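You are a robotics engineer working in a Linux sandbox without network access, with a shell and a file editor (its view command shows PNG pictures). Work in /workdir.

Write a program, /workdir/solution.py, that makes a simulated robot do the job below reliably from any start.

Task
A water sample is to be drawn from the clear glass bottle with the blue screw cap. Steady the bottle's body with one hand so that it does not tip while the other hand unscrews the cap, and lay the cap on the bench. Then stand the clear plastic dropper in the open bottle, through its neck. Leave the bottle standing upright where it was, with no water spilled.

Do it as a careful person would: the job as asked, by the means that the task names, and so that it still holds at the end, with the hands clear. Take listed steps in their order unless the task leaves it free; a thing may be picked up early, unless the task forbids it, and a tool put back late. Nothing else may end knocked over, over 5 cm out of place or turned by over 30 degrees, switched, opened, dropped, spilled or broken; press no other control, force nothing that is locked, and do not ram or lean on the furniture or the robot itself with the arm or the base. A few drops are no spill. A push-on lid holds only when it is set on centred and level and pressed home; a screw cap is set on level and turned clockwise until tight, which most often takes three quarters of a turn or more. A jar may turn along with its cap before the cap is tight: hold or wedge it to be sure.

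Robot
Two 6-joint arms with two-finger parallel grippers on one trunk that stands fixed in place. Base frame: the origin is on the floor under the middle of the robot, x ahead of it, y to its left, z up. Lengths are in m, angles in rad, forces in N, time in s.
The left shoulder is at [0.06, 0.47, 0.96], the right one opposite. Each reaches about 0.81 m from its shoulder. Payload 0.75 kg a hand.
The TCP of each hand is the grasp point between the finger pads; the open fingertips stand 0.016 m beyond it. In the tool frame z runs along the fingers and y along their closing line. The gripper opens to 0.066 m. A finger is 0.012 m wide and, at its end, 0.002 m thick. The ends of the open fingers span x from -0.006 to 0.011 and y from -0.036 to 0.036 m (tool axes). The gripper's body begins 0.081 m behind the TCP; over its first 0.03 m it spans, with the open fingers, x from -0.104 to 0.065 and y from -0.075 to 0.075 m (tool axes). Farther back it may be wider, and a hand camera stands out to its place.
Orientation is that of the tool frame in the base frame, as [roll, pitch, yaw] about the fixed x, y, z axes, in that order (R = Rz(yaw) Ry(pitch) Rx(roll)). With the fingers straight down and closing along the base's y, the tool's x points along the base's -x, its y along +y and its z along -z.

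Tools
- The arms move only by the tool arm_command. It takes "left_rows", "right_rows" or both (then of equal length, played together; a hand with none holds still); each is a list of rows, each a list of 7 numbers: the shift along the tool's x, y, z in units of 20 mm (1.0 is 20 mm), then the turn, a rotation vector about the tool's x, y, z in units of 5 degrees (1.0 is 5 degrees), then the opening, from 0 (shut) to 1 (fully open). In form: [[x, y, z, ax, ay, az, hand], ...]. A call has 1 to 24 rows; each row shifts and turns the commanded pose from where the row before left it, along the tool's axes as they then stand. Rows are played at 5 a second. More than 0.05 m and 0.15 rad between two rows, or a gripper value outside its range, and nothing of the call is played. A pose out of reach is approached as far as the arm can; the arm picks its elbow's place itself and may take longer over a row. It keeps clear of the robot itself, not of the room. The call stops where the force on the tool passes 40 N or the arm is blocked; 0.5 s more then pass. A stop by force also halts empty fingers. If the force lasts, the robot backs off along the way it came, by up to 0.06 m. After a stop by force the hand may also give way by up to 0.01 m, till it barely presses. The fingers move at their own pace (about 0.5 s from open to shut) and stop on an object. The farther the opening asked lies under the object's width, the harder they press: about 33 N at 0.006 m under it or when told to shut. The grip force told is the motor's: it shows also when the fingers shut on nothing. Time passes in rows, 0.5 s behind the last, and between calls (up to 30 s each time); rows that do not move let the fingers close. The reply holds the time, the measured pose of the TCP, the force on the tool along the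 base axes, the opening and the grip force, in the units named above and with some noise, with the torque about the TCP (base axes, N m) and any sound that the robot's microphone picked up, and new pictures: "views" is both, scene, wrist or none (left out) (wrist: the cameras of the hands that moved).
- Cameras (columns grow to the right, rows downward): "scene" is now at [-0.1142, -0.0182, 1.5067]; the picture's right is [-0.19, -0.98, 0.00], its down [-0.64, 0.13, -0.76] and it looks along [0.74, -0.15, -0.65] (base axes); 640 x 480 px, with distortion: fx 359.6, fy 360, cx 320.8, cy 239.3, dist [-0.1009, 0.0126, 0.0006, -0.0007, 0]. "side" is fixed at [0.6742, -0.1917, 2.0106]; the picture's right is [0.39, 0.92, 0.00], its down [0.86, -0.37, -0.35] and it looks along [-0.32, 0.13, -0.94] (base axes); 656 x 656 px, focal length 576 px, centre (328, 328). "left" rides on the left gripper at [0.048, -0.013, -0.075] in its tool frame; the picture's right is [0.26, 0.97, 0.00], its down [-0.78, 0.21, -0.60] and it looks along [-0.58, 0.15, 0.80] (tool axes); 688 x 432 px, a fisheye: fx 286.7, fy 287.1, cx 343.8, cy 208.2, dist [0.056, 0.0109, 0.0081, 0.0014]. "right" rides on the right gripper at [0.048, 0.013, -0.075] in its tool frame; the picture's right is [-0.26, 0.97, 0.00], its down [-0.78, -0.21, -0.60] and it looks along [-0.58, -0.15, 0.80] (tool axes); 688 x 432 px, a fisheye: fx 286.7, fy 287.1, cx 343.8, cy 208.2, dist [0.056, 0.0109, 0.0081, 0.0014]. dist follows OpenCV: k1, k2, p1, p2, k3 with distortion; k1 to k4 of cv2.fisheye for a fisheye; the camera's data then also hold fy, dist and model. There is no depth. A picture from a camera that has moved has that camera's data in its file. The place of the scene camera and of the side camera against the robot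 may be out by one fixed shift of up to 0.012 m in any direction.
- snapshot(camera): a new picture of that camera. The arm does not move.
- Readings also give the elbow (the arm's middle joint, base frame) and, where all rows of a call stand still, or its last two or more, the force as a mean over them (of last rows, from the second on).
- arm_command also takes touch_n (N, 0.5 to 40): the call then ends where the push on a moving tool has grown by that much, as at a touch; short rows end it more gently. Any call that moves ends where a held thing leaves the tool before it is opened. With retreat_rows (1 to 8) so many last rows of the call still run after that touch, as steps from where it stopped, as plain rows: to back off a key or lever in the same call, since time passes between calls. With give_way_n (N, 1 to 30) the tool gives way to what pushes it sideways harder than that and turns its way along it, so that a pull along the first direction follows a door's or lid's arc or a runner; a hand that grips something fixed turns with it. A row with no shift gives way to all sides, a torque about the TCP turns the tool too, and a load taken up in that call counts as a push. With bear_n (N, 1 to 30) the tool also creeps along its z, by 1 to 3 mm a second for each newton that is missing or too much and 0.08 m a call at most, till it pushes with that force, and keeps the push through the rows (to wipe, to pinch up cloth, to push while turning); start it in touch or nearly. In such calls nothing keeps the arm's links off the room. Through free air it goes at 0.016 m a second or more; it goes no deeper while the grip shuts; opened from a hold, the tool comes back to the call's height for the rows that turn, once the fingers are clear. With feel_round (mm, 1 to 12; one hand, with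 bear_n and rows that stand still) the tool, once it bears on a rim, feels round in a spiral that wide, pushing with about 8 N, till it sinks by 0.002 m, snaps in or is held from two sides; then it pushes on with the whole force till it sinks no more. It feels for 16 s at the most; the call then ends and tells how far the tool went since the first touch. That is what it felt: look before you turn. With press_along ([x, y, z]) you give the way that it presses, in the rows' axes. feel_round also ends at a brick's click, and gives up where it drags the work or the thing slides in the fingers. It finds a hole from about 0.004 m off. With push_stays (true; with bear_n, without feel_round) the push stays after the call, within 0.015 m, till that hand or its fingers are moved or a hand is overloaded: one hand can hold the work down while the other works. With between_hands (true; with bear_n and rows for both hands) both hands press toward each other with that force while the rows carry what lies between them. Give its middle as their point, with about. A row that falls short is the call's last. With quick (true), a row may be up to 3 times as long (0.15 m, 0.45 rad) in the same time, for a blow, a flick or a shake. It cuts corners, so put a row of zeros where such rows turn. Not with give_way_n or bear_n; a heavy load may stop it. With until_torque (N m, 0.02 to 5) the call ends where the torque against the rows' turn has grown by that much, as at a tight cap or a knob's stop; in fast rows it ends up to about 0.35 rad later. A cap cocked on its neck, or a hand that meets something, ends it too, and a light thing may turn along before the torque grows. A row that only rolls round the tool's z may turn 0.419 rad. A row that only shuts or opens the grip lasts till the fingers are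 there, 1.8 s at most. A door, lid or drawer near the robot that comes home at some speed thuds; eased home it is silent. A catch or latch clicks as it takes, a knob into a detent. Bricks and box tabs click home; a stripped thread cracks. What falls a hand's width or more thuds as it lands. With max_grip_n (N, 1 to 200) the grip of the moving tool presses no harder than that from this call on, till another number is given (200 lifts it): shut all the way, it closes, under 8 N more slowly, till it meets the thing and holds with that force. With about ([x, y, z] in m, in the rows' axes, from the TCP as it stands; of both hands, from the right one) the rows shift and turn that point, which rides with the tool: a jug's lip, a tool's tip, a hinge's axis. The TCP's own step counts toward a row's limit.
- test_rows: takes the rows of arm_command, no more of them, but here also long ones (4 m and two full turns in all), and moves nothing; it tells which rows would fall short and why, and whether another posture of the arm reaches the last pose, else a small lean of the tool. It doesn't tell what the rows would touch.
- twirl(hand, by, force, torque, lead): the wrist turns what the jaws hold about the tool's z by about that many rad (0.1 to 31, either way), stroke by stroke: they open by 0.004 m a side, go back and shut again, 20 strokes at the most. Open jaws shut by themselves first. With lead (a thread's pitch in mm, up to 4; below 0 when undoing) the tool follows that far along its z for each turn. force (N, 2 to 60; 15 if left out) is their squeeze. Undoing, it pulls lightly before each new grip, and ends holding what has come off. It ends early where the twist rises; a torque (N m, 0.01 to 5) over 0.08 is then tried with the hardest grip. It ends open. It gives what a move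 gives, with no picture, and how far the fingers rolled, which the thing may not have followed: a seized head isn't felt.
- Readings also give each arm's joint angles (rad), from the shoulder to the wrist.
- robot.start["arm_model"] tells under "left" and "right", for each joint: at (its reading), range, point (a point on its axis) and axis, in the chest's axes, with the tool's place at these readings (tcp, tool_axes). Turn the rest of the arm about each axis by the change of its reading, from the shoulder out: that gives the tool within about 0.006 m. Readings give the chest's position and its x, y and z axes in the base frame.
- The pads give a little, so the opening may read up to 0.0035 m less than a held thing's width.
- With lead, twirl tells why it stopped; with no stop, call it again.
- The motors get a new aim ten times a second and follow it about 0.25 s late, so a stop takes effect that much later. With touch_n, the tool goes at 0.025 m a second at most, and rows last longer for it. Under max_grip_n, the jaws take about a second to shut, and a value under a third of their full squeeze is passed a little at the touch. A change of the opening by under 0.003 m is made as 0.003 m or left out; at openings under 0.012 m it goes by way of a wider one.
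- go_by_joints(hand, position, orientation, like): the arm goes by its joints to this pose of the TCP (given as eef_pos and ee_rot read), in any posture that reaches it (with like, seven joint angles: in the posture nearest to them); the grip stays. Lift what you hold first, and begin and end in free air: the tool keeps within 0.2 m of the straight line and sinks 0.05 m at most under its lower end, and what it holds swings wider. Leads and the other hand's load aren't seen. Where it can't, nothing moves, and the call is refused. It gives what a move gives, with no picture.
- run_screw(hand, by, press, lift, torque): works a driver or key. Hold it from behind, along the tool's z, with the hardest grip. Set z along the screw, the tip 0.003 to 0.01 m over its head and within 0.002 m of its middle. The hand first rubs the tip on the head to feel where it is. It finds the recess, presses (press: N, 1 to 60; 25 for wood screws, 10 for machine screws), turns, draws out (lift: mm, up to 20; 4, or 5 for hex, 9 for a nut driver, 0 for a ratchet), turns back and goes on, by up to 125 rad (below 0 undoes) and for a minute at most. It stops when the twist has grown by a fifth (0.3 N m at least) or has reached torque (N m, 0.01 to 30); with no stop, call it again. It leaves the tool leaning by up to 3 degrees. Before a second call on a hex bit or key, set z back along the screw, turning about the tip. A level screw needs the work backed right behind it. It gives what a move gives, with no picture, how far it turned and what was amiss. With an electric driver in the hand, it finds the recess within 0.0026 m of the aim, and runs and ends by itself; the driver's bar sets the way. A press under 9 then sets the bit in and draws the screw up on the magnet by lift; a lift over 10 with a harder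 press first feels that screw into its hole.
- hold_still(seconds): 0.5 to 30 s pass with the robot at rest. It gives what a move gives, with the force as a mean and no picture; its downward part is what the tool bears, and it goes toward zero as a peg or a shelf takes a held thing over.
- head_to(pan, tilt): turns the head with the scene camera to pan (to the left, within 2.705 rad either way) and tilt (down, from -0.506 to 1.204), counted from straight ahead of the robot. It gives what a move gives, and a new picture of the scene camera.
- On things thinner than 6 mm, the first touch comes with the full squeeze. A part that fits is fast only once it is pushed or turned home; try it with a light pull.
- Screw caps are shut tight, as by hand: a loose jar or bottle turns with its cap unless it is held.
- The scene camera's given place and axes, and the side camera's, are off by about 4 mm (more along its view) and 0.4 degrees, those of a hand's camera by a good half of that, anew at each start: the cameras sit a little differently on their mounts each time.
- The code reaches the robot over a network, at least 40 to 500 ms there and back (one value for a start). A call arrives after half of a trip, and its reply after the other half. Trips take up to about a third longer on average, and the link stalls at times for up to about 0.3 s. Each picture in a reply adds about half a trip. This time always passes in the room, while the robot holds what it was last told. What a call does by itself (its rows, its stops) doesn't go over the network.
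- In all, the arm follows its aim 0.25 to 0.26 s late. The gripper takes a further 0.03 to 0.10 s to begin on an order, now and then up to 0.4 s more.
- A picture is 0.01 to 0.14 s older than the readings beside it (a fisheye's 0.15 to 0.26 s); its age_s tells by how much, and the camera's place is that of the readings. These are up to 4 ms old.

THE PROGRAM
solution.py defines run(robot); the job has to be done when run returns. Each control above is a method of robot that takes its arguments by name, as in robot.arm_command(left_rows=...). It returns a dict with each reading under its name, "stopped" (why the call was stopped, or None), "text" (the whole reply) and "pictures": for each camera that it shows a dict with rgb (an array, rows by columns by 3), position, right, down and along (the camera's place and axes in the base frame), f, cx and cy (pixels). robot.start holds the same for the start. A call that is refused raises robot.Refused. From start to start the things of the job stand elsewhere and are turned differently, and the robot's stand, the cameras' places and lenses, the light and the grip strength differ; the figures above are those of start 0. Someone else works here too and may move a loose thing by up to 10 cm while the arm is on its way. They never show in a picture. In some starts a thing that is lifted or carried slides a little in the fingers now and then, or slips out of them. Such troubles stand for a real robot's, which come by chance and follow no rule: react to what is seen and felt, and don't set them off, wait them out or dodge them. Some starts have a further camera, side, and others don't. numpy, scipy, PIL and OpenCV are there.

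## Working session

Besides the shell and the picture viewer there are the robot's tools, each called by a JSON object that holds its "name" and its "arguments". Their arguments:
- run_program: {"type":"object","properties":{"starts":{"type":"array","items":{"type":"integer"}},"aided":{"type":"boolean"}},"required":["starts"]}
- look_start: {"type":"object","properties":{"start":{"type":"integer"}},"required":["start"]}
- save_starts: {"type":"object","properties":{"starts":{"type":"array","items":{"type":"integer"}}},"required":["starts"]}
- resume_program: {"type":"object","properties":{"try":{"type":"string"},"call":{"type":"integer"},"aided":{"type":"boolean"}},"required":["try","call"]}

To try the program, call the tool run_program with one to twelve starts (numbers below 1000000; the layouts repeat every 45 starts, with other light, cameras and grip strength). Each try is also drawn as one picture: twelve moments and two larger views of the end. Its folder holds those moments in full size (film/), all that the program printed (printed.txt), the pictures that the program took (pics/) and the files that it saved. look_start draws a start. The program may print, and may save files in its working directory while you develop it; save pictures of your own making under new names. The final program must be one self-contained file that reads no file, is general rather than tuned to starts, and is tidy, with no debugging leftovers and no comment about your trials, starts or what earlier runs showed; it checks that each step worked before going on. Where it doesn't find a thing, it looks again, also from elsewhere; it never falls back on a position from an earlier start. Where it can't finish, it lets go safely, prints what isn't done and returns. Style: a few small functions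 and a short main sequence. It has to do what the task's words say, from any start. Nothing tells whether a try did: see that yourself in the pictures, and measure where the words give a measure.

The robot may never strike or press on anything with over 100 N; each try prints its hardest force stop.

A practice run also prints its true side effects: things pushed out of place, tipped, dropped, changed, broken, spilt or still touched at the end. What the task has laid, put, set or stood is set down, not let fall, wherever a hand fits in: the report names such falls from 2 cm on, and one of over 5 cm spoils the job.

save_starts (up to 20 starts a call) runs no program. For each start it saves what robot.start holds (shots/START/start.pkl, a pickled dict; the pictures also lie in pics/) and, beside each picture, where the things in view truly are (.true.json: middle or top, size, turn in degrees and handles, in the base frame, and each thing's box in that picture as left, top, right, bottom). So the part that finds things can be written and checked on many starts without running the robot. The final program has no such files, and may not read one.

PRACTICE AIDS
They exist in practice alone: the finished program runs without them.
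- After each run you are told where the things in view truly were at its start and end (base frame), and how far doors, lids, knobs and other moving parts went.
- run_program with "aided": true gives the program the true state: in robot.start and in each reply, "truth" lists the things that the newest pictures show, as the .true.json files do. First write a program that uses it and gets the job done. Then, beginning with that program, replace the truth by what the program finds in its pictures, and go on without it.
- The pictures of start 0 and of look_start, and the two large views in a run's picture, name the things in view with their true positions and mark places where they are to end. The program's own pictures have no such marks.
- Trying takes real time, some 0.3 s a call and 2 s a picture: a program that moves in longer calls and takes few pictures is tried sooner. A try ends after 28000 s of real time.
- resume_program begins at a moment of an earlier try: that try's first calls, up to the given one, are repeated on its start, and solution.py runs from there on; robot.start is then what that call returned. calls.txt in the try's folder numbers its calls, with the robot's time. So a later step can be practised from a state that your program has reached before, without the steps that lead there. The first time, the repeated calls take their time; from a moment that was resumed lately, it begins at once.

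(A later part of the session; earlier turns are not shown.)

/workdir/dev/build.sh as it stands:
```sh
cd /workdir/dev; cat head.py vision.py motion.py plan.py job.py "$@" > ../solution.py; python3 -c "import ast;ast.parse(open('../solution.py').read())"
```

{"name": "run_program", "arguments": {"starts": [1006,1000,55,121,153,122,123,127,129,130,131,132], "aided": true}}

```text
start 1006: the program ran to its end; ended at 525 s after 285 calls; force stops 0; side effects: none; picture: runs/028_start1006/film.png
truly, at the start (base frame, m): lab bottle middle [0.563, -0.066, 0.978], turned -125.0 degrees; dropper middle [0.431, 0.083, 0.917], turned 93.0 degrees; bench scale tare button middle [0.584, 0.545, 0.929], slid to -0.0 (shut 0.0, open 0.002); nail brush middle [0.63, 0.33, 0.927], turned 0.0 degrees; sampling spoon middle [0.636, 0.424, 0.914], turned 5.0 degrees
truly, at the end (base frame, m): lab bottle middle [0.571, -0.062, 0.978], turned -121.0 degrees; dropper middle [0.569, -0.066, 0.992], turned 156.0 degrees; bench scale tare button middle [0.584, 0.545, 0.929], slid to -0.0 (shut 0.0, open 0.002); cap middle [0.523, -0.201, 0.923], turned 15.0 degrees; nail brush middle [0.63, 0.33, 0.927], turned 0.0 degrees; sampling spoon middle [0.636, 0.424, 0.914], turned 5.0 degrees
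truly, parts that move: bench scale tare button slides from 0 (shut) to 2 (open) mm: -0 at the start, -0 to -0 on the way, -0 at the end

start 1000: the program ran to its end; ended at 381 s after 245 calls; force stops 0; side effects: none; picture: runs/028_start1000/film.png
truly, at the start (base frame, m): lab bottle middle [0.451, -0.039, 0.978], turned 29.0 degrees; dropper middle [0.447, -0.224, 0.917], turned -136.0 degrees; bench scale tare button middle [0.584, 0.495, 0.929], slid to -0.0 (shut 0.0, open 0.002); nail brush middle [0.63, 0.28, 0.927], turned 0.0 degrees; sampling spoon middle [0.636, 0.374, 0.914], turned 5.0 degrees; bench scale middle [0.67, 0.55, 0.919], turned -90.0 degrees
truly, at the end (base frame, m): lab bottle middle [0.45, -0.041, 0.978], turned 41.0 degrees; dropper middle [0.449, -0.047, 0.992], turned 87.0 degrees; cap middle [0.56, -0.251, 0.923], turned 158.0 degrees; nail brush middle [0.63, 0.28, 0.927], turned 0.0 degrees; sampling spoon middle [0.636, 0.374, 0.914], turned 5.0 degrees; bench scale middle [0.67, 0.55, 0.919], turned -90.0 degrees
truly, parts that move: bench scale tare button slides from 0 (shut) to 2 (open) mm: -0 at the start, -0 to -0 on the way, -0 at the end

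start 55: the program ran to its end; ended at 597 s after 303 calls; force stops 0; side effects: none; picture: runs/028_start55/film.png
truly, at the start (base frame, m): lab bottle middle [0.451, -0.039, 0.978], turned 29.0 degrees; dropper middle [0.447, -0.224, 0.917], turned -136.0 degrees; bench scale tare button middle [0.584, 0.495, 0.929], slid to -0.0 (shut 0.0, open 0.002); nail brush middle [0.63, 0.28, 0.927], turned 0.0 degrees; sampling spoon middle [0.636, 0.374, 0.914], turned 5.0 degrees; bench scale middle [0.67, 0.55, 0.919], turned -90.0 degrees
truly, at the end (base frame, m): lab bottle middle [0.452, -0.035, 0.978], turned 28.0 degrees; dropper middle [0.455, -0.034, 0.993], turned -152.0 degrees; bench scale tare button middle [0.584, 0.495, 0.929], slid to -0.0 (shut 0.0, open 0.002); cap middle [0.56, -0.254, 0.923], turned 143.0 degrees; nail brush middle [0.63, 0.28, 0.927], turned 0.0 degrees; sampling spoon middle [0.636, 0.374, 0.914], turned 5.0 degrees; bench scale middle [0.67, 0.55, 0.919], turned -90.0 degrees
truly, parts that move: bench scale tare button slides from 0 (shut) to 2 (open) mm: -0 at the start, -0 to -0 on the way, -0 at the end

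start 121: the program ran to its end; ended at 604 s after 327 calls; force stops 0; side effects: none; picture: runs/028_start121/film.png
truly, at the start (base frame, m): lab bottle middle [0.586, -0.1, 0.978], turned 11.0 degrees; dropper middle [0.359, 0.072, 0.917], turned 96.0 degrees; bench scale tare button middle [0.584, 0.545, 0.929], slid to -0.0 (shut 0.0, open 0.002); nail brush middle [0.63, 0.33, 0.927], turned 0.0 degrees; sampling spoon middle [0.636, 0.424, 0.914], turned 5.0 degrees
truly, at the end (base frame, m): lab bottle middle [0.595, -0.091, 0.978], turned 18.0 degrees; dropper middle [0.596, -0.089, 0.993], turned -175.0 degrees; bench scale tare button middle [0.584, 0.545, 0.929], slid to -0.0 (shut 0.0, open 0.002); nail brush middle [0.63, 0.33, 0.927], turned 0.0 degrees; sampling spoon middle [0.636, 0.424, 0.914], turned 5.0 degrees
truly, parts that move: bench scale tare button slides from 0 (shut) to 2 (open) mm: -0 at the start, -0 to -0 on the way, -0 at the end

start 153: the program ran to its end; ended at 614 s after 366 calls; force stops 0; side effects: none; picture: runs/028_start153/film.png
truly, at the start (base frame, m): lab bottle middle [0.635, 0.044, 0.978], turned -59.0 degrees; dropper middle [0.315, 0.034, 0.917], turned 101.0 degrees; nail brush middle [0.63, 0.43, 0.927], turned 0.0 degrees; bench scale tare button middle [0.584, 0.645, 0.929], slid to -0.0 (shut 0.0, open 0.002); sponge middle [0.62, 0.33, 0.926]; sampling spoon middle [0.636, 0.524, 0.914], turned 5.0 degrees
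truly, at the end (base frame, m): lab bottle middle [0.632, 0.042, 0.978], turned -64.0 degrees; dropper middle [0.629, 0.042, 0.993], turned 16.0 degrees; cap middle [0.49, 0.268, 0.923], turned -41.0 degrees; nail brush middle [0.63, 0.43, 0.927], turned 0.0 degrees; sponge middle [0.62, 0.33, 0.926]; sampling spoon middle [0.636, 0.524, 0.914], turned 5.0 degrees
truly, parts that move: bench scale tare button slides from 0 (shut) to 2 (open) mm: -0 at the start, -0 to -0 on the way, -0 at the end

start 122: the program ran to its end; ended at 468 s after 289 calls; force stops 0; side effects: none; picture: runs/028_start122/film.png
truly, at the start (base frame, m): lab bottle middle [0.582, -0.066, 0.978], turned -94.0 degrees; dropper middle [0.409, -0.034, 0.917], turned -113.0 degrees; bench scale tare button middle [0.584, 0.445, 0.929], slid to -0.0 (shut 0.0, open 0.002); bench scale middle [0.67, 0.5, 0.919], turned -90.0 degrees; soil core middle [0.612, 0.692, 0.939], turned -91.0 degrees
truly, at the end (base frame, m): lab bottle middle [0.592, -0.056, 0.978], turned -96.0 degrees; dropper middle [0.587, -0.056, 0.992], turned -4.0 degrees; bench scale tare button middle [0.584, 0.445, 0.929], slid to -0.0 (shut 0.0, open 0.002); cap middle [0.536, -0.27, 0.923], turned 40.0 degrees; soil core middle [0.612, 0.692, 0.939], turned -91.0 degrees; bench scale middle [0.67, 0.5, 0.919], turned -90.0 degrees
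truly, parts that move: bench scale tare button slides from 0 (shut) to 2 (open) mm: -0 at the start, -0 to -0 on the way, -0 at the end

start 123: the program ran to its end; ended at 454 s after 257 calls; force stops 0; side effects: none; picture: runs/028_start123/film.png
truly, at the start (base frame, m): lab bottle middle [0.45, 0.081, 0.978], turned -81.0 degrees; dropper middle [0.292, -0.006, 0.917], turned 68.0 degrees; bench scale tare button middle [0.534, 0.445, 0.929], slid to -0.0 (shut 0.0, open 0.002); bench scale middle [0.62, 0.5, 0.919], turned -90.0 degrees; soil core middle [0.562, 0.692, 0.939], turned -91.0 degrees; sampling spoon middle [0.586, 0.324, 0.914], turned 5.0 degrees; cap middle [0.45, 0.081, 1.039], turned -81.0 degrees; nail brush middle [0.58, 0.23, 0.927], turned 0.0 degrees
truly, at the end (base frame, m): lab bottle middle [0.454, 0.085, 0.978], turned -84.0 degrees; dropper middle [0.449, 0.082, 0.992], turned 32.0 degrees; bench scale tare button middle [0.534, 0.445, 0.929], slid to -0.0 (shut 0.0, open 0.002); cap middle [0.474, 0.227, 0.923], turned -48.0 degrees; bench scale middle [0.62, 0.5, 0.919], turned -90.0 degrees; soil core middle [0.562, 0.692, 0.939], turned -91.0 degrees; sampling spoon middle [0.586, 0.324, 0.914], turned 5.0 degrees; nail brush middle [0.58, 0.23, 0.927], turned 0.0 degrees
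truly, parts that move: bench scale tare button slides from 0 (shut) to 2 (open) mm: -0 at the start, -0 to -0 on the way, -0 at the end

start 127: the program ran to its end; ended at 467 s after 274 calls; force stops 0; side effects: none; picture: runs/028_start127/film.png
truly, at the start (base frame, m): lab bottle middle [0.484, -0.036, 0.978], turned -56.0 degrees; dropper middle [0.361, -0.137, 0.917], turned -86.0 degrees; bench scale tare button middle [0.534, 0.395, 0.929], slid to -0.0 (shut 0.0, open 0.002); soil core middle [0.562, 0.642, 0.939], turned -91.0 degrees; bench scale middle [0.62, 0.45, 0.919], turned -90.0 degrees; soil core middle [0.562, 0.72, 0.939], turned -98.0 degrees; soil core middle [0.638, 0.642, 0.939], turned -70.0 degrees; sampling spoon middle [0.586, 0.274, 0.914], turned 5.0 degrees
truly, at the end (base frame, m): lab bottle middle [0.483, -0.033, 0.978], turned -58.0 degrees; dropper middle [0.48, -0.037, 0.992], turned 69.0 degrees; bench scale tare button middle [0.534, 0.395, 0.929], slid to -0.0 (shut 0.0, open 0.002); cap middle [0.449, 0.207, 0.923], turned -16.0 degrees; soil core middle [0.562, 0.642, 0.939], turned -91.0 degrees; bench scale middle [0.62, 0.45, 0.919], turned -90.0 degrees
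truly, parts that move: bench scale tare button slides from 0 (shut) to 2 (open) mm: -0 at the start, -0 to -0 on the way, -0 at the end

start 129: the program ran to its end; ended at 492 s after 295 calls; force stops 0; side effects: none; picture: runs/028_start129/film.png
truly, at the start (base frame, m): lab bottle middle [0.59, 0.116, 0.978], turned 169.0 degrees; dropper middle [0.458, 0.042, 0.917], turned -162.0 degrees; sponge middle [0.62, 0.43, 0.926]; nail brush middle [0.63, 0.53, 0.927], turned 0.0 degrees
truly, at the end (base frame, m): lab bottle middle [0.593, 0.109, 0.978], turned 168.0 degrees; dropper middle [0.595, 0.106, 0.993], turned 157.0 degrees; cap middle [0.499, 0.295, 0.923], turned -158.0 degrees; sponge middle [0.62, 0.43, 0.926]; nail brush middle [0.63, 0.53, 0.927], turned 0.0 degrees

start 130: the program ran to its end; ended at 557 s after 324 calls; force stops 1, the hardest at 40 N; side effects: none; picture: runs/028_start130/film.png
truly, at the start (base frame, m): lab bottle middle [0.526, -0.109, 0.978], turned 4.0 degrees; dropper middle [0.443, 0.061, 0.917], turned 103.0 degrees; bench scale tare button middle [0.534, 0.495, 0.929], slid to -0.0 (shut 0.0, open 0.002); sampling spoon middle [0.586, 0.374, 0.914], turned 5.0 degrees; bench scale middle [0.62, 0.55, 0.919], turned -90.0 degrees; nail brush middle [0.58, 0.28, 0.927], turned 0.0 degrees; soil core middle [0.562, 0.742, 0.939], turned -91.0 degrees; cap middle [0.526, -0.109, 1.039], turned 4.0 degrees
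truly, at the end (base frame, m): lab bottle middle [0.534, -0.094, 0.978], turned 9.0 degrees; dropper middle [0.535, -0.097, 0.993], turned 167.0 degrees; sampling spoon middle [0.586, 0.374, 0.914], turned 5.0 degrees; bench scale middle [0.62, 0.55, 0.919], turned -90.0 degrees; nail brush middle [0.58, 0.28, 0.927], turned 0.0 degrees; soil core middle [0.562, 0.742, 0.939], turned -91.0 degrees
truly, parts that move: bench scale tare button slides from 0 (shut) to 2 (open) mm: -0 at the start, -0 to -0 on the way, -0 at the end

start 131: the program ran to its end; ended at 640 s after 367 calls; force stops 0; side effects: none; picture: runs/028_start131/film.png
truly, at the start (base frame, m): lab bottle middle [0.598, -0.116, 0.978], turned 169.0 degrees; dropper middle [0.336, 0.046, 0.917], turned -27.0 degrees; bench scale tare button middle [0.534, 0.395, 0.929], slid to -0.0 (shut 0.0, open 0.002); soil core middle [0.562, 0.642, 0.939], turned -91.0 degrees; bench scale middle [0.62, 0.45, 0.919], turned -90.0 degrees; soil core middle [0.562, 0.72, 0.939], turned -98.0 degrees; soil core middle [0.638, 0.642, 0.939], turned -70.0 degrees; sampling spoon middle [0.586, 0.274, 0.914], turned 5.0 degrees
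truly, at the end (base frame, m): lab bottle middle [0.596, -0.114, 0.978], turned -178.0 degrees; dropper middle [0.593, -0.118, 0.993], turned -131.0 degrees; cap middle [0.415, 0.26, 0.923], turned -134.0 degrees; bench scale tare button middle [0.534, 0.395, 0.929], slid to -0.0 (shut 0.0, open 0.002); soil core middle [0.562, 0.642, 0.939], turned -91.0 degrees; bench scale middle [0.62, 0.45, 0.919], turned -90.0 degrees; soil core middle [0.562, 0.72, 0.939], turned -98.0 degrees; soil core middle [0.638, 0.642, 0.939], turned -70.0 degrees; sampling spoon middle [0.586, 0.274, 0.914], turned 5.0 degrees
truly, parts that move: bench scale tare button slides from 0 (shut) to 2 (open) mm: -0 at the start, -0 to -0 on the way, -0 at the end; compressor switch turns from 0 (shut) to 90 (open) degrees: 0 at the start, 0 to 0 on the way, 0 at the end

start 132: the program ran to its end; ended at 454 s after 244 calls; force stops 0; side effects: none; picture: runs/028_start132/film.png
truly, at the start (base frame, m): lab bottle middle [0.511, -0.028, 0.978], turned 37.0 degrees; dropper middle [0.38, -0.169, 0.917], turned -125.0 degrees; bench scale tare button middle [0.534, 0.395, 0.929], slid to -0.0 (shut 0.0, open 0.002); soil core middle [0.562, 0.642, 0.939], turned -91.0 degrees; bench scale middle [0.62, 0.45, 0.919], turned -90.0 degrees; soil core middle [0.562, 0.72, 0.939], turned -98.0 degrees; soil core middle [0.638, 0.642, 0.939], turned -70.0 degrees; sampling spoon middle [0.586, 0.274, 0.914], turned 5.0 degrees
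truly, at the end (base frame, m): lab bottle middle [0.517, -0.023, 0.978], turned 39.0 degrees; dropper middle [0.511, -0.025, 0.992], turned 4.0 degrees; bench scale tare button middle [0.534, 0.395, 0.929], slid to -0.0 (shut 0.0, open 0.002); bench scale middle [0.62, 0.45, 0.919], turned -90.0 degrees; cap middle [0.466, 0.154, 0.923], turned 79.0 degrees; soil core middle [0.638, 0.642, 0.939], turned -70.0 degrees; sampling spoon middle [0.586, 0.274, 0.914], turned 5.0 degrees
truly, parts that move: bench scale tare button slides from 0 (shut) to 2 (open) mm: -0 at the start, -0 to -0 on the way, -0 at the end
```

```bash
cd /workdir/runs; for d in 028_*; do echo "== $d"; grep -h "Trouble\|Not done\|STOP\|REACH\|MOUTH\|Traceback" $d/dbg.txt | cut -c1-110; done
```

```text
== 028_start1000
Trouble: the bottle slid in the fingers.
[90] REACH ["left hand out of reach, approached as far as the arm can: row 1 (row 1: the arm can't take that p
MOUTH empty [-0.07, 0.07, 0.07, 0.06]
MOUTH full [0.47, 0.44, 0.43, 0.22]
== 028_start1006
MOUTH empty [0.11, 0.04, 0.1, 0.07]
MOUTH full [0.27, 0.43, 0.32, 0.12]
== 028_start121
Trouble: the bottle slid in the fingers.
MOUTH empty [0.04, -0.05, -0.02, 0.09]
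Trouble: the dropper is not where it was seen.
MOUTH full [0.55, 0.5, 0.35, 0.34]
== 028_start122
MOUTH empty [-0.03, 0.05, 0.13, -0.01]
MOUTH full [0.29, 0.43, 0.37, 0.32]
== 028_start123
Trouble: the bottle slid in the fingers.
MOUTH empty [0.21, 0.01, 0.11, 0.18]
MOUTH full [0.1, 0.25, 0.37, 0.24]
== 028_start127
MOUTH empty [0.04, 0.0, 0.03, -0.05]
Trouble: the dropper is not in the hand.
MOUTH full [0.38, 0.39, 0.37, 0.36]
== 028_start129
MOUTH empty [0.03, -0.04, 0.02, 0.06]
Trouble: the dropper is not where it was seen.
MOUTH full [0.37, 0.39, 0.53, 0.39]
== 028_start130
Trouble: the bottle slid in the fingers.
[56] STOP arm_command stopped in row 2 (right hand): the force on the tool passed its limit at 40 N (the readi
Trouble: the bottle slid in the fingers.
MOUTH empty [0.04, 0.07, 0.05, 0.13]
MOUTH full [0.36, 0.43, 0.33, 0.28]
== 028_start131
Trouble: the bottle slid in the fingers.
Trouble: the bottle slid in the fingers.
Trouble: the bottle slid in the fingers.
Trouble: the bottle slid in the fingers.
MOUTH empty [0.05, 0.2, 0.09, 0.13]
MOUTH full [0.43, 0.23, 0.36, 0.49]
== 028_start132
MOUTH empty [0.15, 0.13, -0.06, 0.03]
Trouble: the dropper is not where it was seen.
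MOUTH full [0.43, 0.27, 0.32, 0.44]
== 028_start153
MOUTH empty [-0.01, 0.06, -0.11, 0.09]
Trouble: the dropper is not where it was seen.
MOUTH full [0.37, 0.29, 0.34, 0.4]
Trouble: the bottle slid in the fingers.
== 028_start55
Trouble: the bottle slid in the fingers.
MOUTH empty [0.14, 0.11, 0.05, 0.07]
Trouble: the dropper is not where it was seen.
MOUTH full [0.36, 0.34, 0.16, 0.28]
```

```bash
cd /workdir/dev; sh build.sh; wc ../solution.py; awk 'length>120' ../solution.py | wc -l; python -m pyflakes ../solution.py 2>&1 | head; ls /workdir /workdir/tries 2>/dev/null | tail -40
```

```text
 1270  7212 59680 ../solution.py
0
python3.13: No module named pyflakes
/workdir:
dev
pics
runs
shots
solution.py
start0
summ.py
summ2.py
v
```

```bash
cd /workdir/dev; sed -n 1,420p ../solution.py
```

```text
"""Opens the water bottle with two hands, lays its cap on the bench and stands the dropper in it.

One hand brings the bottle to where both can reach it and steadies its body while the other unscrews the cap; then the
bottle is stood back. The head's camera finds a thing roughly, and the camera of the hand that acts finds it exactly.

Lengths are in m and angles in rad, in the base frame. A pose (p, R) is the TCP and the tool's axes. The bottle's place
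is the middle of its cap, on or off. A lying dropper is a pair of its middle and the heading of its tip.
"""
from itertools import product

import cv2
import numpy as np
from scipy.ndimage import map_coordinates
from scipy.optimize import least_squares
from scipy.spatial.transform import Rotation

UP = np.array([0.0, 0.0, 1.0])

# The things. The dropper's shape is its radius along its length, from the bulb to the tip.
BENCH = 0.910
BOTTLE_RADIUS, RIM_RADIUS, MOUTH_LEVEL = 0.035, 0.017, BENCH + 0.136
WATER_RADIUS, WATER_LEVEL = 0.0325, BENCH + 0.032
CAP_RADIUS, CAP_HEIGHT, CAP_LEVEL = 0.0235, 0.026, BENCH + 0.129
DROPPER_END, DROPPER_LEVEL = 0.0775, BENCH + 0.0065
DROPPER_SHAPE = np.array([[-77.5, 0], [-75.5, 3.5], [-72, 5.5], [-66, 6.5], [-40, 6.5], [-31, 3.8], [25, 3.7],
                          [77.5, 1.8]]) * 1e-3

# How the hands take them.
BODY_LEVEL, NECK_LEVEL, HOLD_PITCH, HOLD_DEPTH = BENCH + 0.093, BENCH + 0.124, 0.1, 0.005
BULB_GRIP, GRIP_DEPTH = -0.058, 0.0095
STROKE = 2.2

# The arm's links and the six joints that it moves by; friction and sag are in rad.
UPPER_ARM, ELBOW_KINK, FOREARM, HAND = np.hypot(0.05955, 0.3), np.arctan2(0.05955, 0.3), 0.3, 0.2
JOINT_LOW = np.array([-3.0, -1.7, 0.40, -2.97, -1.75, -2.97])
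JOINT_HIGH = np.array([3.0, 1.15, 2.7, 2.97, 2.12, 2.97])
STICTION = np.array([2.5, 19.0, 7.0, 1.5, 3.5, 3.0]) * 1e-3
MOST_SAG = np.array([15, 60, 40, 15, 25, 15]) * 1e-3
PARKED = np.array([0, -0.337, 1.585, 0, 1.9, 0])

# The open hand in the tool's frame: its fingers' outline as its camera sees it, and boxes that enclose it.
FULL_OPENING = 0.066
FINGER_EDGES = np.array([[[14.9, 47, -15], [8.7, 33.4, 16], [-1.5, 33.4, 16], [-7.7, 33, -15]],
                         [[-3.5, -33, -15], [-1.5, -33.4, 16], [8.7, -33.4, 16], [14.9, -47, -15]]]) * 1e-3
HAND_BOXES = np.array([[[-0.012, -0.036, -0.03], [0.014, 0.036, 0.016]],
                       [[-0.022, -0.07, -0.081], [0.025, 0.07, -0.03]],
                       [[-0.104, -0.03, -0.15], [0.065, 0.03, -0.075]],
                       [[-0.04, -0.075, -0.2], [0.04, 0.075, -0.081]]])


class Failure(Exception):
    """A step has not worked."""


# Geometry

def rot(axis, angle):
    c, s = np.cos(angle), np.sin(angle)
    return np.array({"x": [[1, 0, 0], [0, c, -s], [0, s, c]],
                     "y": [[c, 0, s], [0, 1, 0], [-s, 0, c]],
                     "z": [[c, -s, 0], [s, c, 0], [0, 0, 1]]}[axis], float)


def rotvec(R):
    return Rotation.from_matrix(R).as_rotvec()


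def matrix(vector):
    return Rotation.from_rotvec(vector).as_matrix()


def level(azimuth):
    return np.stack([np.cos(azimuth), np.sin(azimuth), 0 * azimuth], -1)


def aim(azimuth, pitch, roll=0.0):
    """The tool's axes with the fingers pointing that way, pitched down from level."""
    return rot("z", azimuth) @ rot("y", pitch + np.pi / 2) @ rot("z", roll)


def at_height(point, z):
    return np.array([point[0], point[1], z])


def apart(a, b):
    """The distance as seen from above."""
    return np.linalg.norm((np.asarray(a) - b)[..., :2], axis=-1)


def off_segment(points, a, b):
    share = ((points - a) * (b - a))[..., :2].sum(-1) / (apart(a, b) ** 2 + 1e-9)
    return apart(points, a + np.clip(share, 0, 1)[..., None] * (b - a))


def grid(centre, reach, step):
    reach = np.broadcast_to(reach, 2)
    xs, ys = (c + np.arange(-round(r / step), round(r / step) + 1) * step for c, r in zip(centre, reach))
    return np.stack(np.meshgrid(xs, ys, [centre[2]], indexing="ij"), -1)[:, :, 0]


# Seeing

def blur(image, sigma):
    return cv2.GaussianBlur(image, (0, 0), sigma)


def opened(mask, size):
    return cv2.morphologyEx(mask.astype(np.uint8), cv2.MORPH_OPEN, np.ones((size, size)))


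def unclip(rgb):
    """Restores the channels that overexposure has cut off, going by the hue of the brightest sound pixels."""
    clipped = blur(rgb, 1) > 248
    sound = rgb[~clipped.any(2)]
    hue = np.median(sound[sound.sum(1) >= np.percentile(sound.sum(1), 85)], axis=0)
    return np.where(clipped, (rgb / hue).max(2, keepdims=True) * hue, rgb)


class View:
    """A picture with its camera. Colours are relative to its white; black marks the robot's own parts."""

    def __init__(self, picture):
        self.origin = np.array(picture["position"], float)
        self.axes = Rotation.from_matrix([picture[k] for k in ("right", "down", "along")]).as_matrix()
        self.focal = np.array([picture["f"], picture.get("fy", picture["f"])])
        self.centre = np.array([picture["cx"], picture["cy"]])
        self.dist = np.array(picture.get("dist", np.zeros(5)), float)
        self.fisheye = picture.get("model") == "fisheye"
        rgb = unclip(picture["rgb"].astype(np.float32))
        self.grey = rgb.mean(2)
        white = np.median(rgb[self.grey >= np.percentile(self.grey, 65)], axis=0)
        self.colour = (rgb + 6) / (white + 6)
        smooth = blur(self.colour, 1.2)
        self.black = opened((smooth.max(2) < 0.42) & (np.ptp(smooth, axis=2) < 0.09), 7)

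    def project(self, points):
        x, y, z = np.moveaxis((points - self.origin) @ self.axes.T, -1, 0)
        k = self.dist
        if self.fisheye:
            r = np.hypot(x, y) + 1e-12
            t = np.arctan2(r, z)
            gain = t * np.polyval([*k[3::-1], 1], t * t) / r
            flat = x * gain, y * gain
        else:
            x, y = x / np.maximum(z, 1e-3), y / np.maximum(z, 1e-3)
            r2 = x * x + y * y
            gain = np.polyval([k[4], k[1], k[0], 1], np.minimum(r2, 2))
            flat = (x * gain + 2 * k[2] * x * y + k[3] * (r2 + 2 * x * x),
                    y * gain + 2 * k[3] * x * y + k[2] * (r2 + 2 * y * y))
        return np.stack(flat, -1) * self.focal + self.centre

    def fisheye_rays(self, pixels):
        flat = (pixels - self.centre) / self.focal
        r = t = np.linalg.norm(flat, axis=-1, keepdims=True) + 1e-12
        for _ in range(12):
            t = (t + r / np.polyval([*self.dist[3::-1], 1], t * t)) / 2
        return np.concatenate([flat / r * np.sin(t), np.cos(t)], -1) @ self.axes

    def sample(self, image, points, outside=0.0):
        uv = self.project(points).astype(np.float32)
        return cv2.remap(image, uv[..., 0], uv[..., 1], cv2.INTER_LINEAR, borderValue=outside)

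    def blueness(self):
        c = blur(self.colour, 0.7)
        return (c[..., 2] - c[..., 0]) / (c[..., 2] + c[..., 0])

    def tint(self, shading=0.3):
        """High where something is both bluer and darker than the bench, as clear things are."""
        c = np.log(self.colour)
        return np.maximum(c[..., 2] - c[..., 0] - shading * np.maximum(c.mean(2), -0.4), -0.5)

    def close_tint(self, points, use):
        """The tint less the hue that the bench has at each brightness; flat on wood, and on the sheen of wood."""
        c = self.sample(np.log(blur(self.colour, 1)), points, -9)
        c = c[use & (c.mean(2) > -0.4) & (np.ptp(c, axis=2) < 0.3)]
        hue = 0
        if len(c) > 100:
            brightness = np.log(self.colour).mean(2).clip(*np.percentile(c.mean(1), [2, 98]))
            hue = np.polyval(np.polyfit(c.mean(1), c[:, 2] - c[:, 0], 2), brightness)
        return np.minimum(self.tint(0.25) - hue, 3 * self.colour.mean(2) - 1.6).clip(-0.1)

    def dark_lines(self):
        return 0.3 * cv2.morphologyEx(np.log(blur(self.grey, 0.6) + 10), cv2.MORPH_BLACKHAT, np.ones((9, 9)))

    def slopes(self, image, sigma):
        """Which way the image rises, wherever it clearly does, away from the robot's own parts."""
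        slopes = np.stack(np.gradient(blur(image, sigma))[::-1], -1)
        free = 1 - cv2.dilate(self.black, np.ones((7, 7)))
        return (slopes * (free / (np.linalg.norm(slopes, axis=2) + 0.01 / sigma))[..., None]).astype(np.float32)

    def behind_bottle(self, points, bottle):
        ray = points - self.origin
        nearest = ray[..., :2] @ (bottle - self.origin)[:2] / (ray[..., :2] ** 2).sum(-1)
        share = np.clip(nearest, np.clip((CAP_LEVEL - self.origin[2]) / ray[..., 2], 0, 1), 1)
        return apart(self.origin + ray * share[..., None], bottle) < BOTTLE_RADIUS + 0.01

    def straight_edges(self):
        """For each pixel on an edge: its ray, the normal of the plane through it and the edge, and its weight."""
        log = blur(np.log(self.grey + 10), 1.0)
        gx, gy = cv2.Scharr(log, -1, 1, 0), cv2.Scharr(log, -1, 0, 1)
        xx, xy, yy = blur(gx * gx, 4), blur(gx * gy, 4), blur(gy * gy, 4)
        coherence = np.hypot(xx - yy, 2 * xy) / (xx + yy + 1e-9)
        free = cv2.erode(1 - self.black, np.ones((23, 23)), borderValue=0) > 0
        use = free & (coherence > 0.6) & (gx * gx + gy * gy > xx + yy)
        pixels, across = np.argwhere(use)[:, ::-1], np.arctan2(2 * xy, xx - yy)[use] / 2
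        rays = self.fisheye_rays(pixels)
        normals = np.cross(rays, self.fisheye_rays(pixels + level(across + np.pi / 2)[:, :2]))
        return rays, normals / np.linalg.norm(normals, axis=1, keepdims=True), coherence[use] ** 2

    def misalignment(self, turn):
        """The rotation near turn that makes the straight edges in the picture run along the room's axes."""
        rays, normals, trust = self.straight_edges()
        each = np.arange(len(rays))
        for spread in np.radians(np.r_[np.geomspace(5, 0.8, 20), [0.8] * 5]):
            n, lever = normals @ turn.T, np.sqrt(1.00001 - (rays @ turn.T) ** 2)
            axis = np.abs(n / lever).argmin(1)
            miss, J = (n / lever)[each, axis], np.cross(n, np.eye(3)[axis]) / lever[each, axis, None]
            weighted = J.T * trust / (1 + (miss / spread) ** 2) ** 2
            turn = matrix(-np.linalg.solve(weighted @ J + 0.1 * np.eye(3), weighted @ miss)) @ turn
        return turn


class Bench:
    """Maps of the bench's top: the room round each point, and where nothing coloured or broad and grey stands."""

    STEP = 0.004

    def __init__(self, view, bottle):
        self.points = grid([0.48, 0, BENCH], [0.32, 0.6], self.STEP)
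        colour = view.sample(blur(view.colour, 0.8), self.points)
        tile = (colour.min(2) > 0.45) & (np.ptp(colour, axis=2) < 0.16)
        hue = np.log((colour[..., 2] + 1e-3) / (colour[..., 0] + 1e-3))
        bluer = hue > np.median(hue[tile & (apart(self.points, bottle) < 0.25)]) + 0.055
        slabs = opened(bluer & tile & ~view.behind_bottle(self.points, bottle), 9)
        tile = opened(tile, 5) & (1 - slabs)
        labels = cv2.connectedComponents(tile, connectivity=4)[1]
        around = (apart(self.points, bottle) < 0.15) & (labels > 0)
        tile = (labels == np.bincount(labels[around], minlength=2).argmax()).astype(np.uint8)
        top = cv2.fillConvexPoly(np.zeros_like(tile), cv2.convexHull(cv2.findNonZero(tile)), 1)
        tile |= top & view.behind_bottle(self.points, bottle)
        things = cv2.erode(top, np.ones((7, 7))) & (1 - tile) | cv2.dilate(slabs, np.ones((7, 7)))
        self.room = self.distance(tile)
        self.bare = (self.distance(1 - top) < 0.03) & (self.distance(1 - things) > 0.012)

    def distance(self, mask):
        return cv2.distanceTransform(mask, cv2.DIST_L2, 5) * self.STEP

    def value(self, field, points):
        index = (points[..., :2] - self.points[0, 0, :2]) / self.STEP
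        return map_coordinates(field, np.moveaxis(np.atleast_2d(index), -1, 0), order=1, mode="nearest")


def cap_outline(view, centre):
    """Offsets from the cap's middle to evenly spaced points of its silhouette."""
    ring = level(np.linspace(0, 2 * np.pi, 48, endpoint=False)) * CAP_RADIUS
    rims = np.vstack([ring * 0.985 + UP * CAP_HEIGHT / 2, ring - UP * CAP_HEIGHT / 2])
    uv = view.project(centre + rims)
    hull = cv2.convexHull(uv.astype(np.float32), returnPoints=False)[:, 0]
    hull = np.r_[hull, hull[0]]
    run = np.r_[0, np.cumsum(np.linalg.norm(np.diff(uv[hull], axis=0), axis=1))]
    even = np.linspace(0, run[-1], 48, endpoint=False)
    return np.stack([np.interp(even, run, rims[hull, i]) for i in range(3)], 1)


def circle(radius, z):
    return level(np.linspace(0, 2 * np.pi, 40, endpoint=False)) * radius + (z - CAP_LEVEL) * UP


def cap_marks(view, centre):
    """A thing's marks are weighted outlines, each with an image that falls off across it."""
    return [(1.0, View.blueness, cap_outline(view, centre))]


def water_marks(view, centre):
    slope = (view.origin[2] - WATER_LEVEL) / apart(view.origin, centre)
    shown = 0.2 < slope < 2 and 15 < view.project(at_height(centre, WATER_LEVEL))[1] < len(view.grey) - 15
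    return [(0.5, View.tint, circle(WATER_RADIUS, WATER_LEVEL)[::-1])] if shown else []


def capped_marks(view, centre):
    return cap_marks(view, centre) + water_marks(view, centre)


def open_marks(view, centre):
    rims = circle(RIM_RADIUS + 0.002, MOUTH_LEVEL)[::-1], circle(RIM_RADIUS - 0.002, MOUTH_LEVEL)
    return [(0.5, View.dark_lines, rim) for rim in rims] + water_marks(view, centre)


def outward(view, points, along):
    normals = (view.project(points + 0.01 * along) - view.project(points))[:, ::-1] * [1, -1]
    return normals / np.linalg.norm(normals, axis=1, keepdims=True)


def locate(view, marks, guess, reach):
    """The place within reach of the guess where the marks fit best, and how well (up to 1)."""
    scale, centre = view.focal[0] / np.linalg.norm(guess - view.origin), guess
    for span, step, rise in ((reach, 0.004, 2), (0.006, 0.0015, 3), (0.0015, 0.0005, 3)):
        points = grid(centre, span, step).reshape(-1, 1, 3) + np.arange(-rise, rise + 1)[:, None] * step * UP
        points, score, total = points.reshape(-1, 3), 0, 0
        for weight, image, outline in marks(view, centre):
            slopes = view.slopes(image(view), max(0.8, 0.5 * step * scale))
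            normals = outward(view, centre + outline, np.roll(outline, -1, 0) - np.roll(outline, 1, 0))
            fits = [(view.sample(slopes, part[:, None] + outline) * normals).sum(2).mean(1)
                    for part in np.array_split(points, len(points) // 20000 + 1)]
            score, total = score - weight * np.concatenate(fits), total + weight
        best = (score / total - 0.05 * ((points[:, 2] - guess[2]) / 0.012) ** 2).argmax()
        centre = points[best]
    return centre, score[best] / total


def fit_edges(view, image, offsets, along, centre, span):
    """Shifts an outline onto the nearest falling edges of the image; also gives the share that lies on them."""
    uv, normals = view.project(centre + offsets), outward(view, centre + offsets, along)
    probes = uv[:, None] + np.arange(-span, span, 0.25)[:, None] * normals[:, None]
    profile = map_coordinates(image, probes.T[::-1], order=1, mode="nearest").T
    drop = profile[:, :-8] - profile[:, 8:]
    edge, clear = probes[np.arange(len(uv)), drop.argmax(1) + 4], drop.max(1) > 0.2
    if clear.mean() < 0.25:
        return centre, 0.0
    fit = least_squares(lambda c: ((view.project(c + offsets) - edge) * normals).sum(1)[clear], centre,
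                        loss="cauchy", f_scale=max(0.4, 0.075 * span), x_scale=0.001)
    return fit.x, (np.abs(fit.fun) < 1.2).sum() / len(uv)


def fit_fingers(view, tcp, R, side):
    """Where the TCP seems to be, going by the outline of the open fingers, and how well that fits."""
    corners = FINGER_EDGES * [1, side, 1] @ R.T
    offsets = np.linspace(corners[:, :-1], corners[:, 1:], 14)[1:-1]
    along = np.broadcast_to(-side * np.diff(corners, axis=1), offsets.shape)
    dark = -blur(np.log(view.grey + 10), 0.6)
    for span in (24, 14, 8, 4, 4):
        tcp, share = fit_edges(view, dark, offsets.reshape(-1, 3), along.reshape(-1, 3), tcp, span)
    return tcp, share


def dropper_sides(heading, step):
    """A kernel for each side of the dropper, with that side's inward normals."""
    s = np.linspace(-DROPPER_END, DROPPER_END, 156)
    edge = np.stack([s, np.interp(s, *DROPPER_SHAPE.T)], 1)
    inward = np.gradient(edge, axis=0)[:, ::-1] * [1, -1] / (2 * DROPPER_END)
    turn, half = rot("z", heading)[:2, :2], round(0.08 / step)
    for mirror in ([1, 1], [1, -1]):
        kernel = np.zeros((2 * half + 1, 2 * half + 1, 2), np.float32)
        cells = np.round(edge * mirror @ turn.T / step + half).astype(int)
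        np.add.at(kernel, tuple(cells.T), inward * mirror @ turn.T)
        yield kernel


def spot_dropper(view, centre, reach, heading, allowed, step=0.002):
    """The best fit of a lying dropper within reach of the centre: its score (up to 1), and the dropper."""
    points, half = grid(centre, np.add(reach, 0.08), step), round(0.08 / step)
    hidden = view.sample(cv2.dilate(view.black, np.ones((5, 5))), points, 1)
    seen = (cv2.dilate(hidden, np.ones((5, 5))) == 0) & allowed(points)
    tint = view.close_tint(points, seen) if view.fisheye else view.tint()
    slope = np.stack(np.gradient(blur(view.sample(tint, points), 0.9), step * 1e3), -1)
    slope = (slope / (np.linalg.norm(slope, axis=2, keepdims=True) + 0.004) * seen[..., None]).astype(np.float32)
    fits = []
    for angle in np.radians(np.arange(0, 360, 3)) if heading is None else heading + np.radians(np.arange(-12, 13)):
        score = np.minimum(*(cv2.matchTemplate(slope, side, cv2.TM_CCORR) for side in dropper_sides(angle, step)))
        i, j = np.unravel_index(score.argmax(), score.shape)
        fits.append((score[i, j], (points[i + half, j + half], angle)))
    return max(fits, key=lambda fit: fit[0])


def veil_score(view, points, radii):
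    """How much of a clear tube shows along each row of points: it pulls what lies behind it toward a pale grey."""
    weights = np.float32([[5.6, -40, -20], [5.6, 0, 40], [5.6, 40, -20]])
    plain = blur(view.colour, 0.8)
    veiled = (0.42 * plain ** 2.2 + np.float32([0.36, 0.39, 0.385])) ** (1 / 2.2)
    plain, veiled = plain @ weights, veiled @ weights
    fingers = (blur(view.colour, 1).max(2) < 0.55) & cv2.dilate(view.black, np.ones((15, 15)))
    free = 1 - cv2.dilate(fingers, np.ones((5, 5)))
    distance = np.linalg.norm(points - view.origin, axis=2, keepdims=True)
    across = np.cross(points[:, -1:] - points[:, :1], points[:, :1] - view.origin)
    across /= np.linalg.norm(across, axis=2, keepdims=True)
    score = 0
    for side in (across, -across):
        inner = points + side * np.maximum(radii[:, None] - 0.015 * distance, 0)
        outer = points + side * (radii[:, None] + 0.008 * distance)
        misses = (cv2.blur(view.sample(plain, inner) - view.sample(image, outer), (5, 1)) for image in (veiled, plain))
        tube, nothing = (np.exp(-0.5 * (miss ** 2).sum(2)) for miss in misses)
        score = score + (tube - nothing) * view.sample(free, outer) * view.sample(free, inner)
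    return (score * np.linalg.norm(np.gradient(view.project(points), axis=1), axis=2)).sum(1)


def seats(lean):
    """The ways in which the dropper may sit in the fingers: grip points and axes in the tool's frame, and oddness."""
    pivot, yaw, aside = np.array(list(product(range(-25, 26), np.arange(-6, 6.1, 0.5), range(-2, 3)))).T
    axes = np.stack([-np.cos(lean + np.radians(pivot)), np.radians(yaw), np.sin(lean + np.radians(pivot))], 1)
    return np.outer(aside, [0, 0.001, 0]) + GRIP_DEPTH * UP, axes, np.abs(pivot - 1) + 3 * np.abs(yaw)


def held_score(view, p, R, grips, axes):
    stem = np.arange(-0.025, DROPPER_END, 0.001)
    points = p + (grips[:, None] + (stem[:, None] - BULB_GRIP - 0.005) * axes[:, None]) @ R.T
    return veil_score(view, points, np.interp(stem, *DROPPER_SHAPE.T))


def bulb_score(view, bottle):
    """How much of the dropper's bulb shows at the bottle's mouth (up to 1), whichever way it leans."""
    across = level(np.arctan2(*(bottle - view.origin)[1::-1]) + np.pi / 2)
    heights = np.linspace(-0.014, 0.017, 32)
    asides = np.array([aside + tilt * heights for aside in np.linspace(-0.014, 0.014, 57)
                       for tilt in np.linspace(-0.3, 0.3, 31)])
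    points = at_height(bottle, MOUTH_LEVEL) + asides[..., None] * across + heights[:, None] * UP
    length = np.linalg.norm(np.diff(view.project(points[0]), axis=0), axis=1).sum()
    return veil_score(view, points, np.interp(-0.055 - heights, *DROPPER_SHAPE.T)).max() / (2 * length)


def rim_veiled(view, bottle, turn):
    """Whether something pale lies before 6 mm of the mouth's black rim, that far round from its far side."""
    arc = np.arctan2(*(bottle - view.origin)[1::-1]) + turn + np.linspace(-1.2, 1.2, 41)
    radii = RIM_RADIUS + np.linspace(-0.003, 0.003, 13)[:, None, None]
    rim = bottle + (MOUTH_LEVEL - CAP_LEVEL) * UP + radii * level(arc)
    pale = view.sample(view.colour.mean(2), rim).min(0) > 0.42
    return np.convolve(pale, np.ones(6)).max() == 6


def shows_in_mouth(view, bottle):
    """Seen from above, what hangs in the mouth hides some of its far rim and none of its near one."""
```

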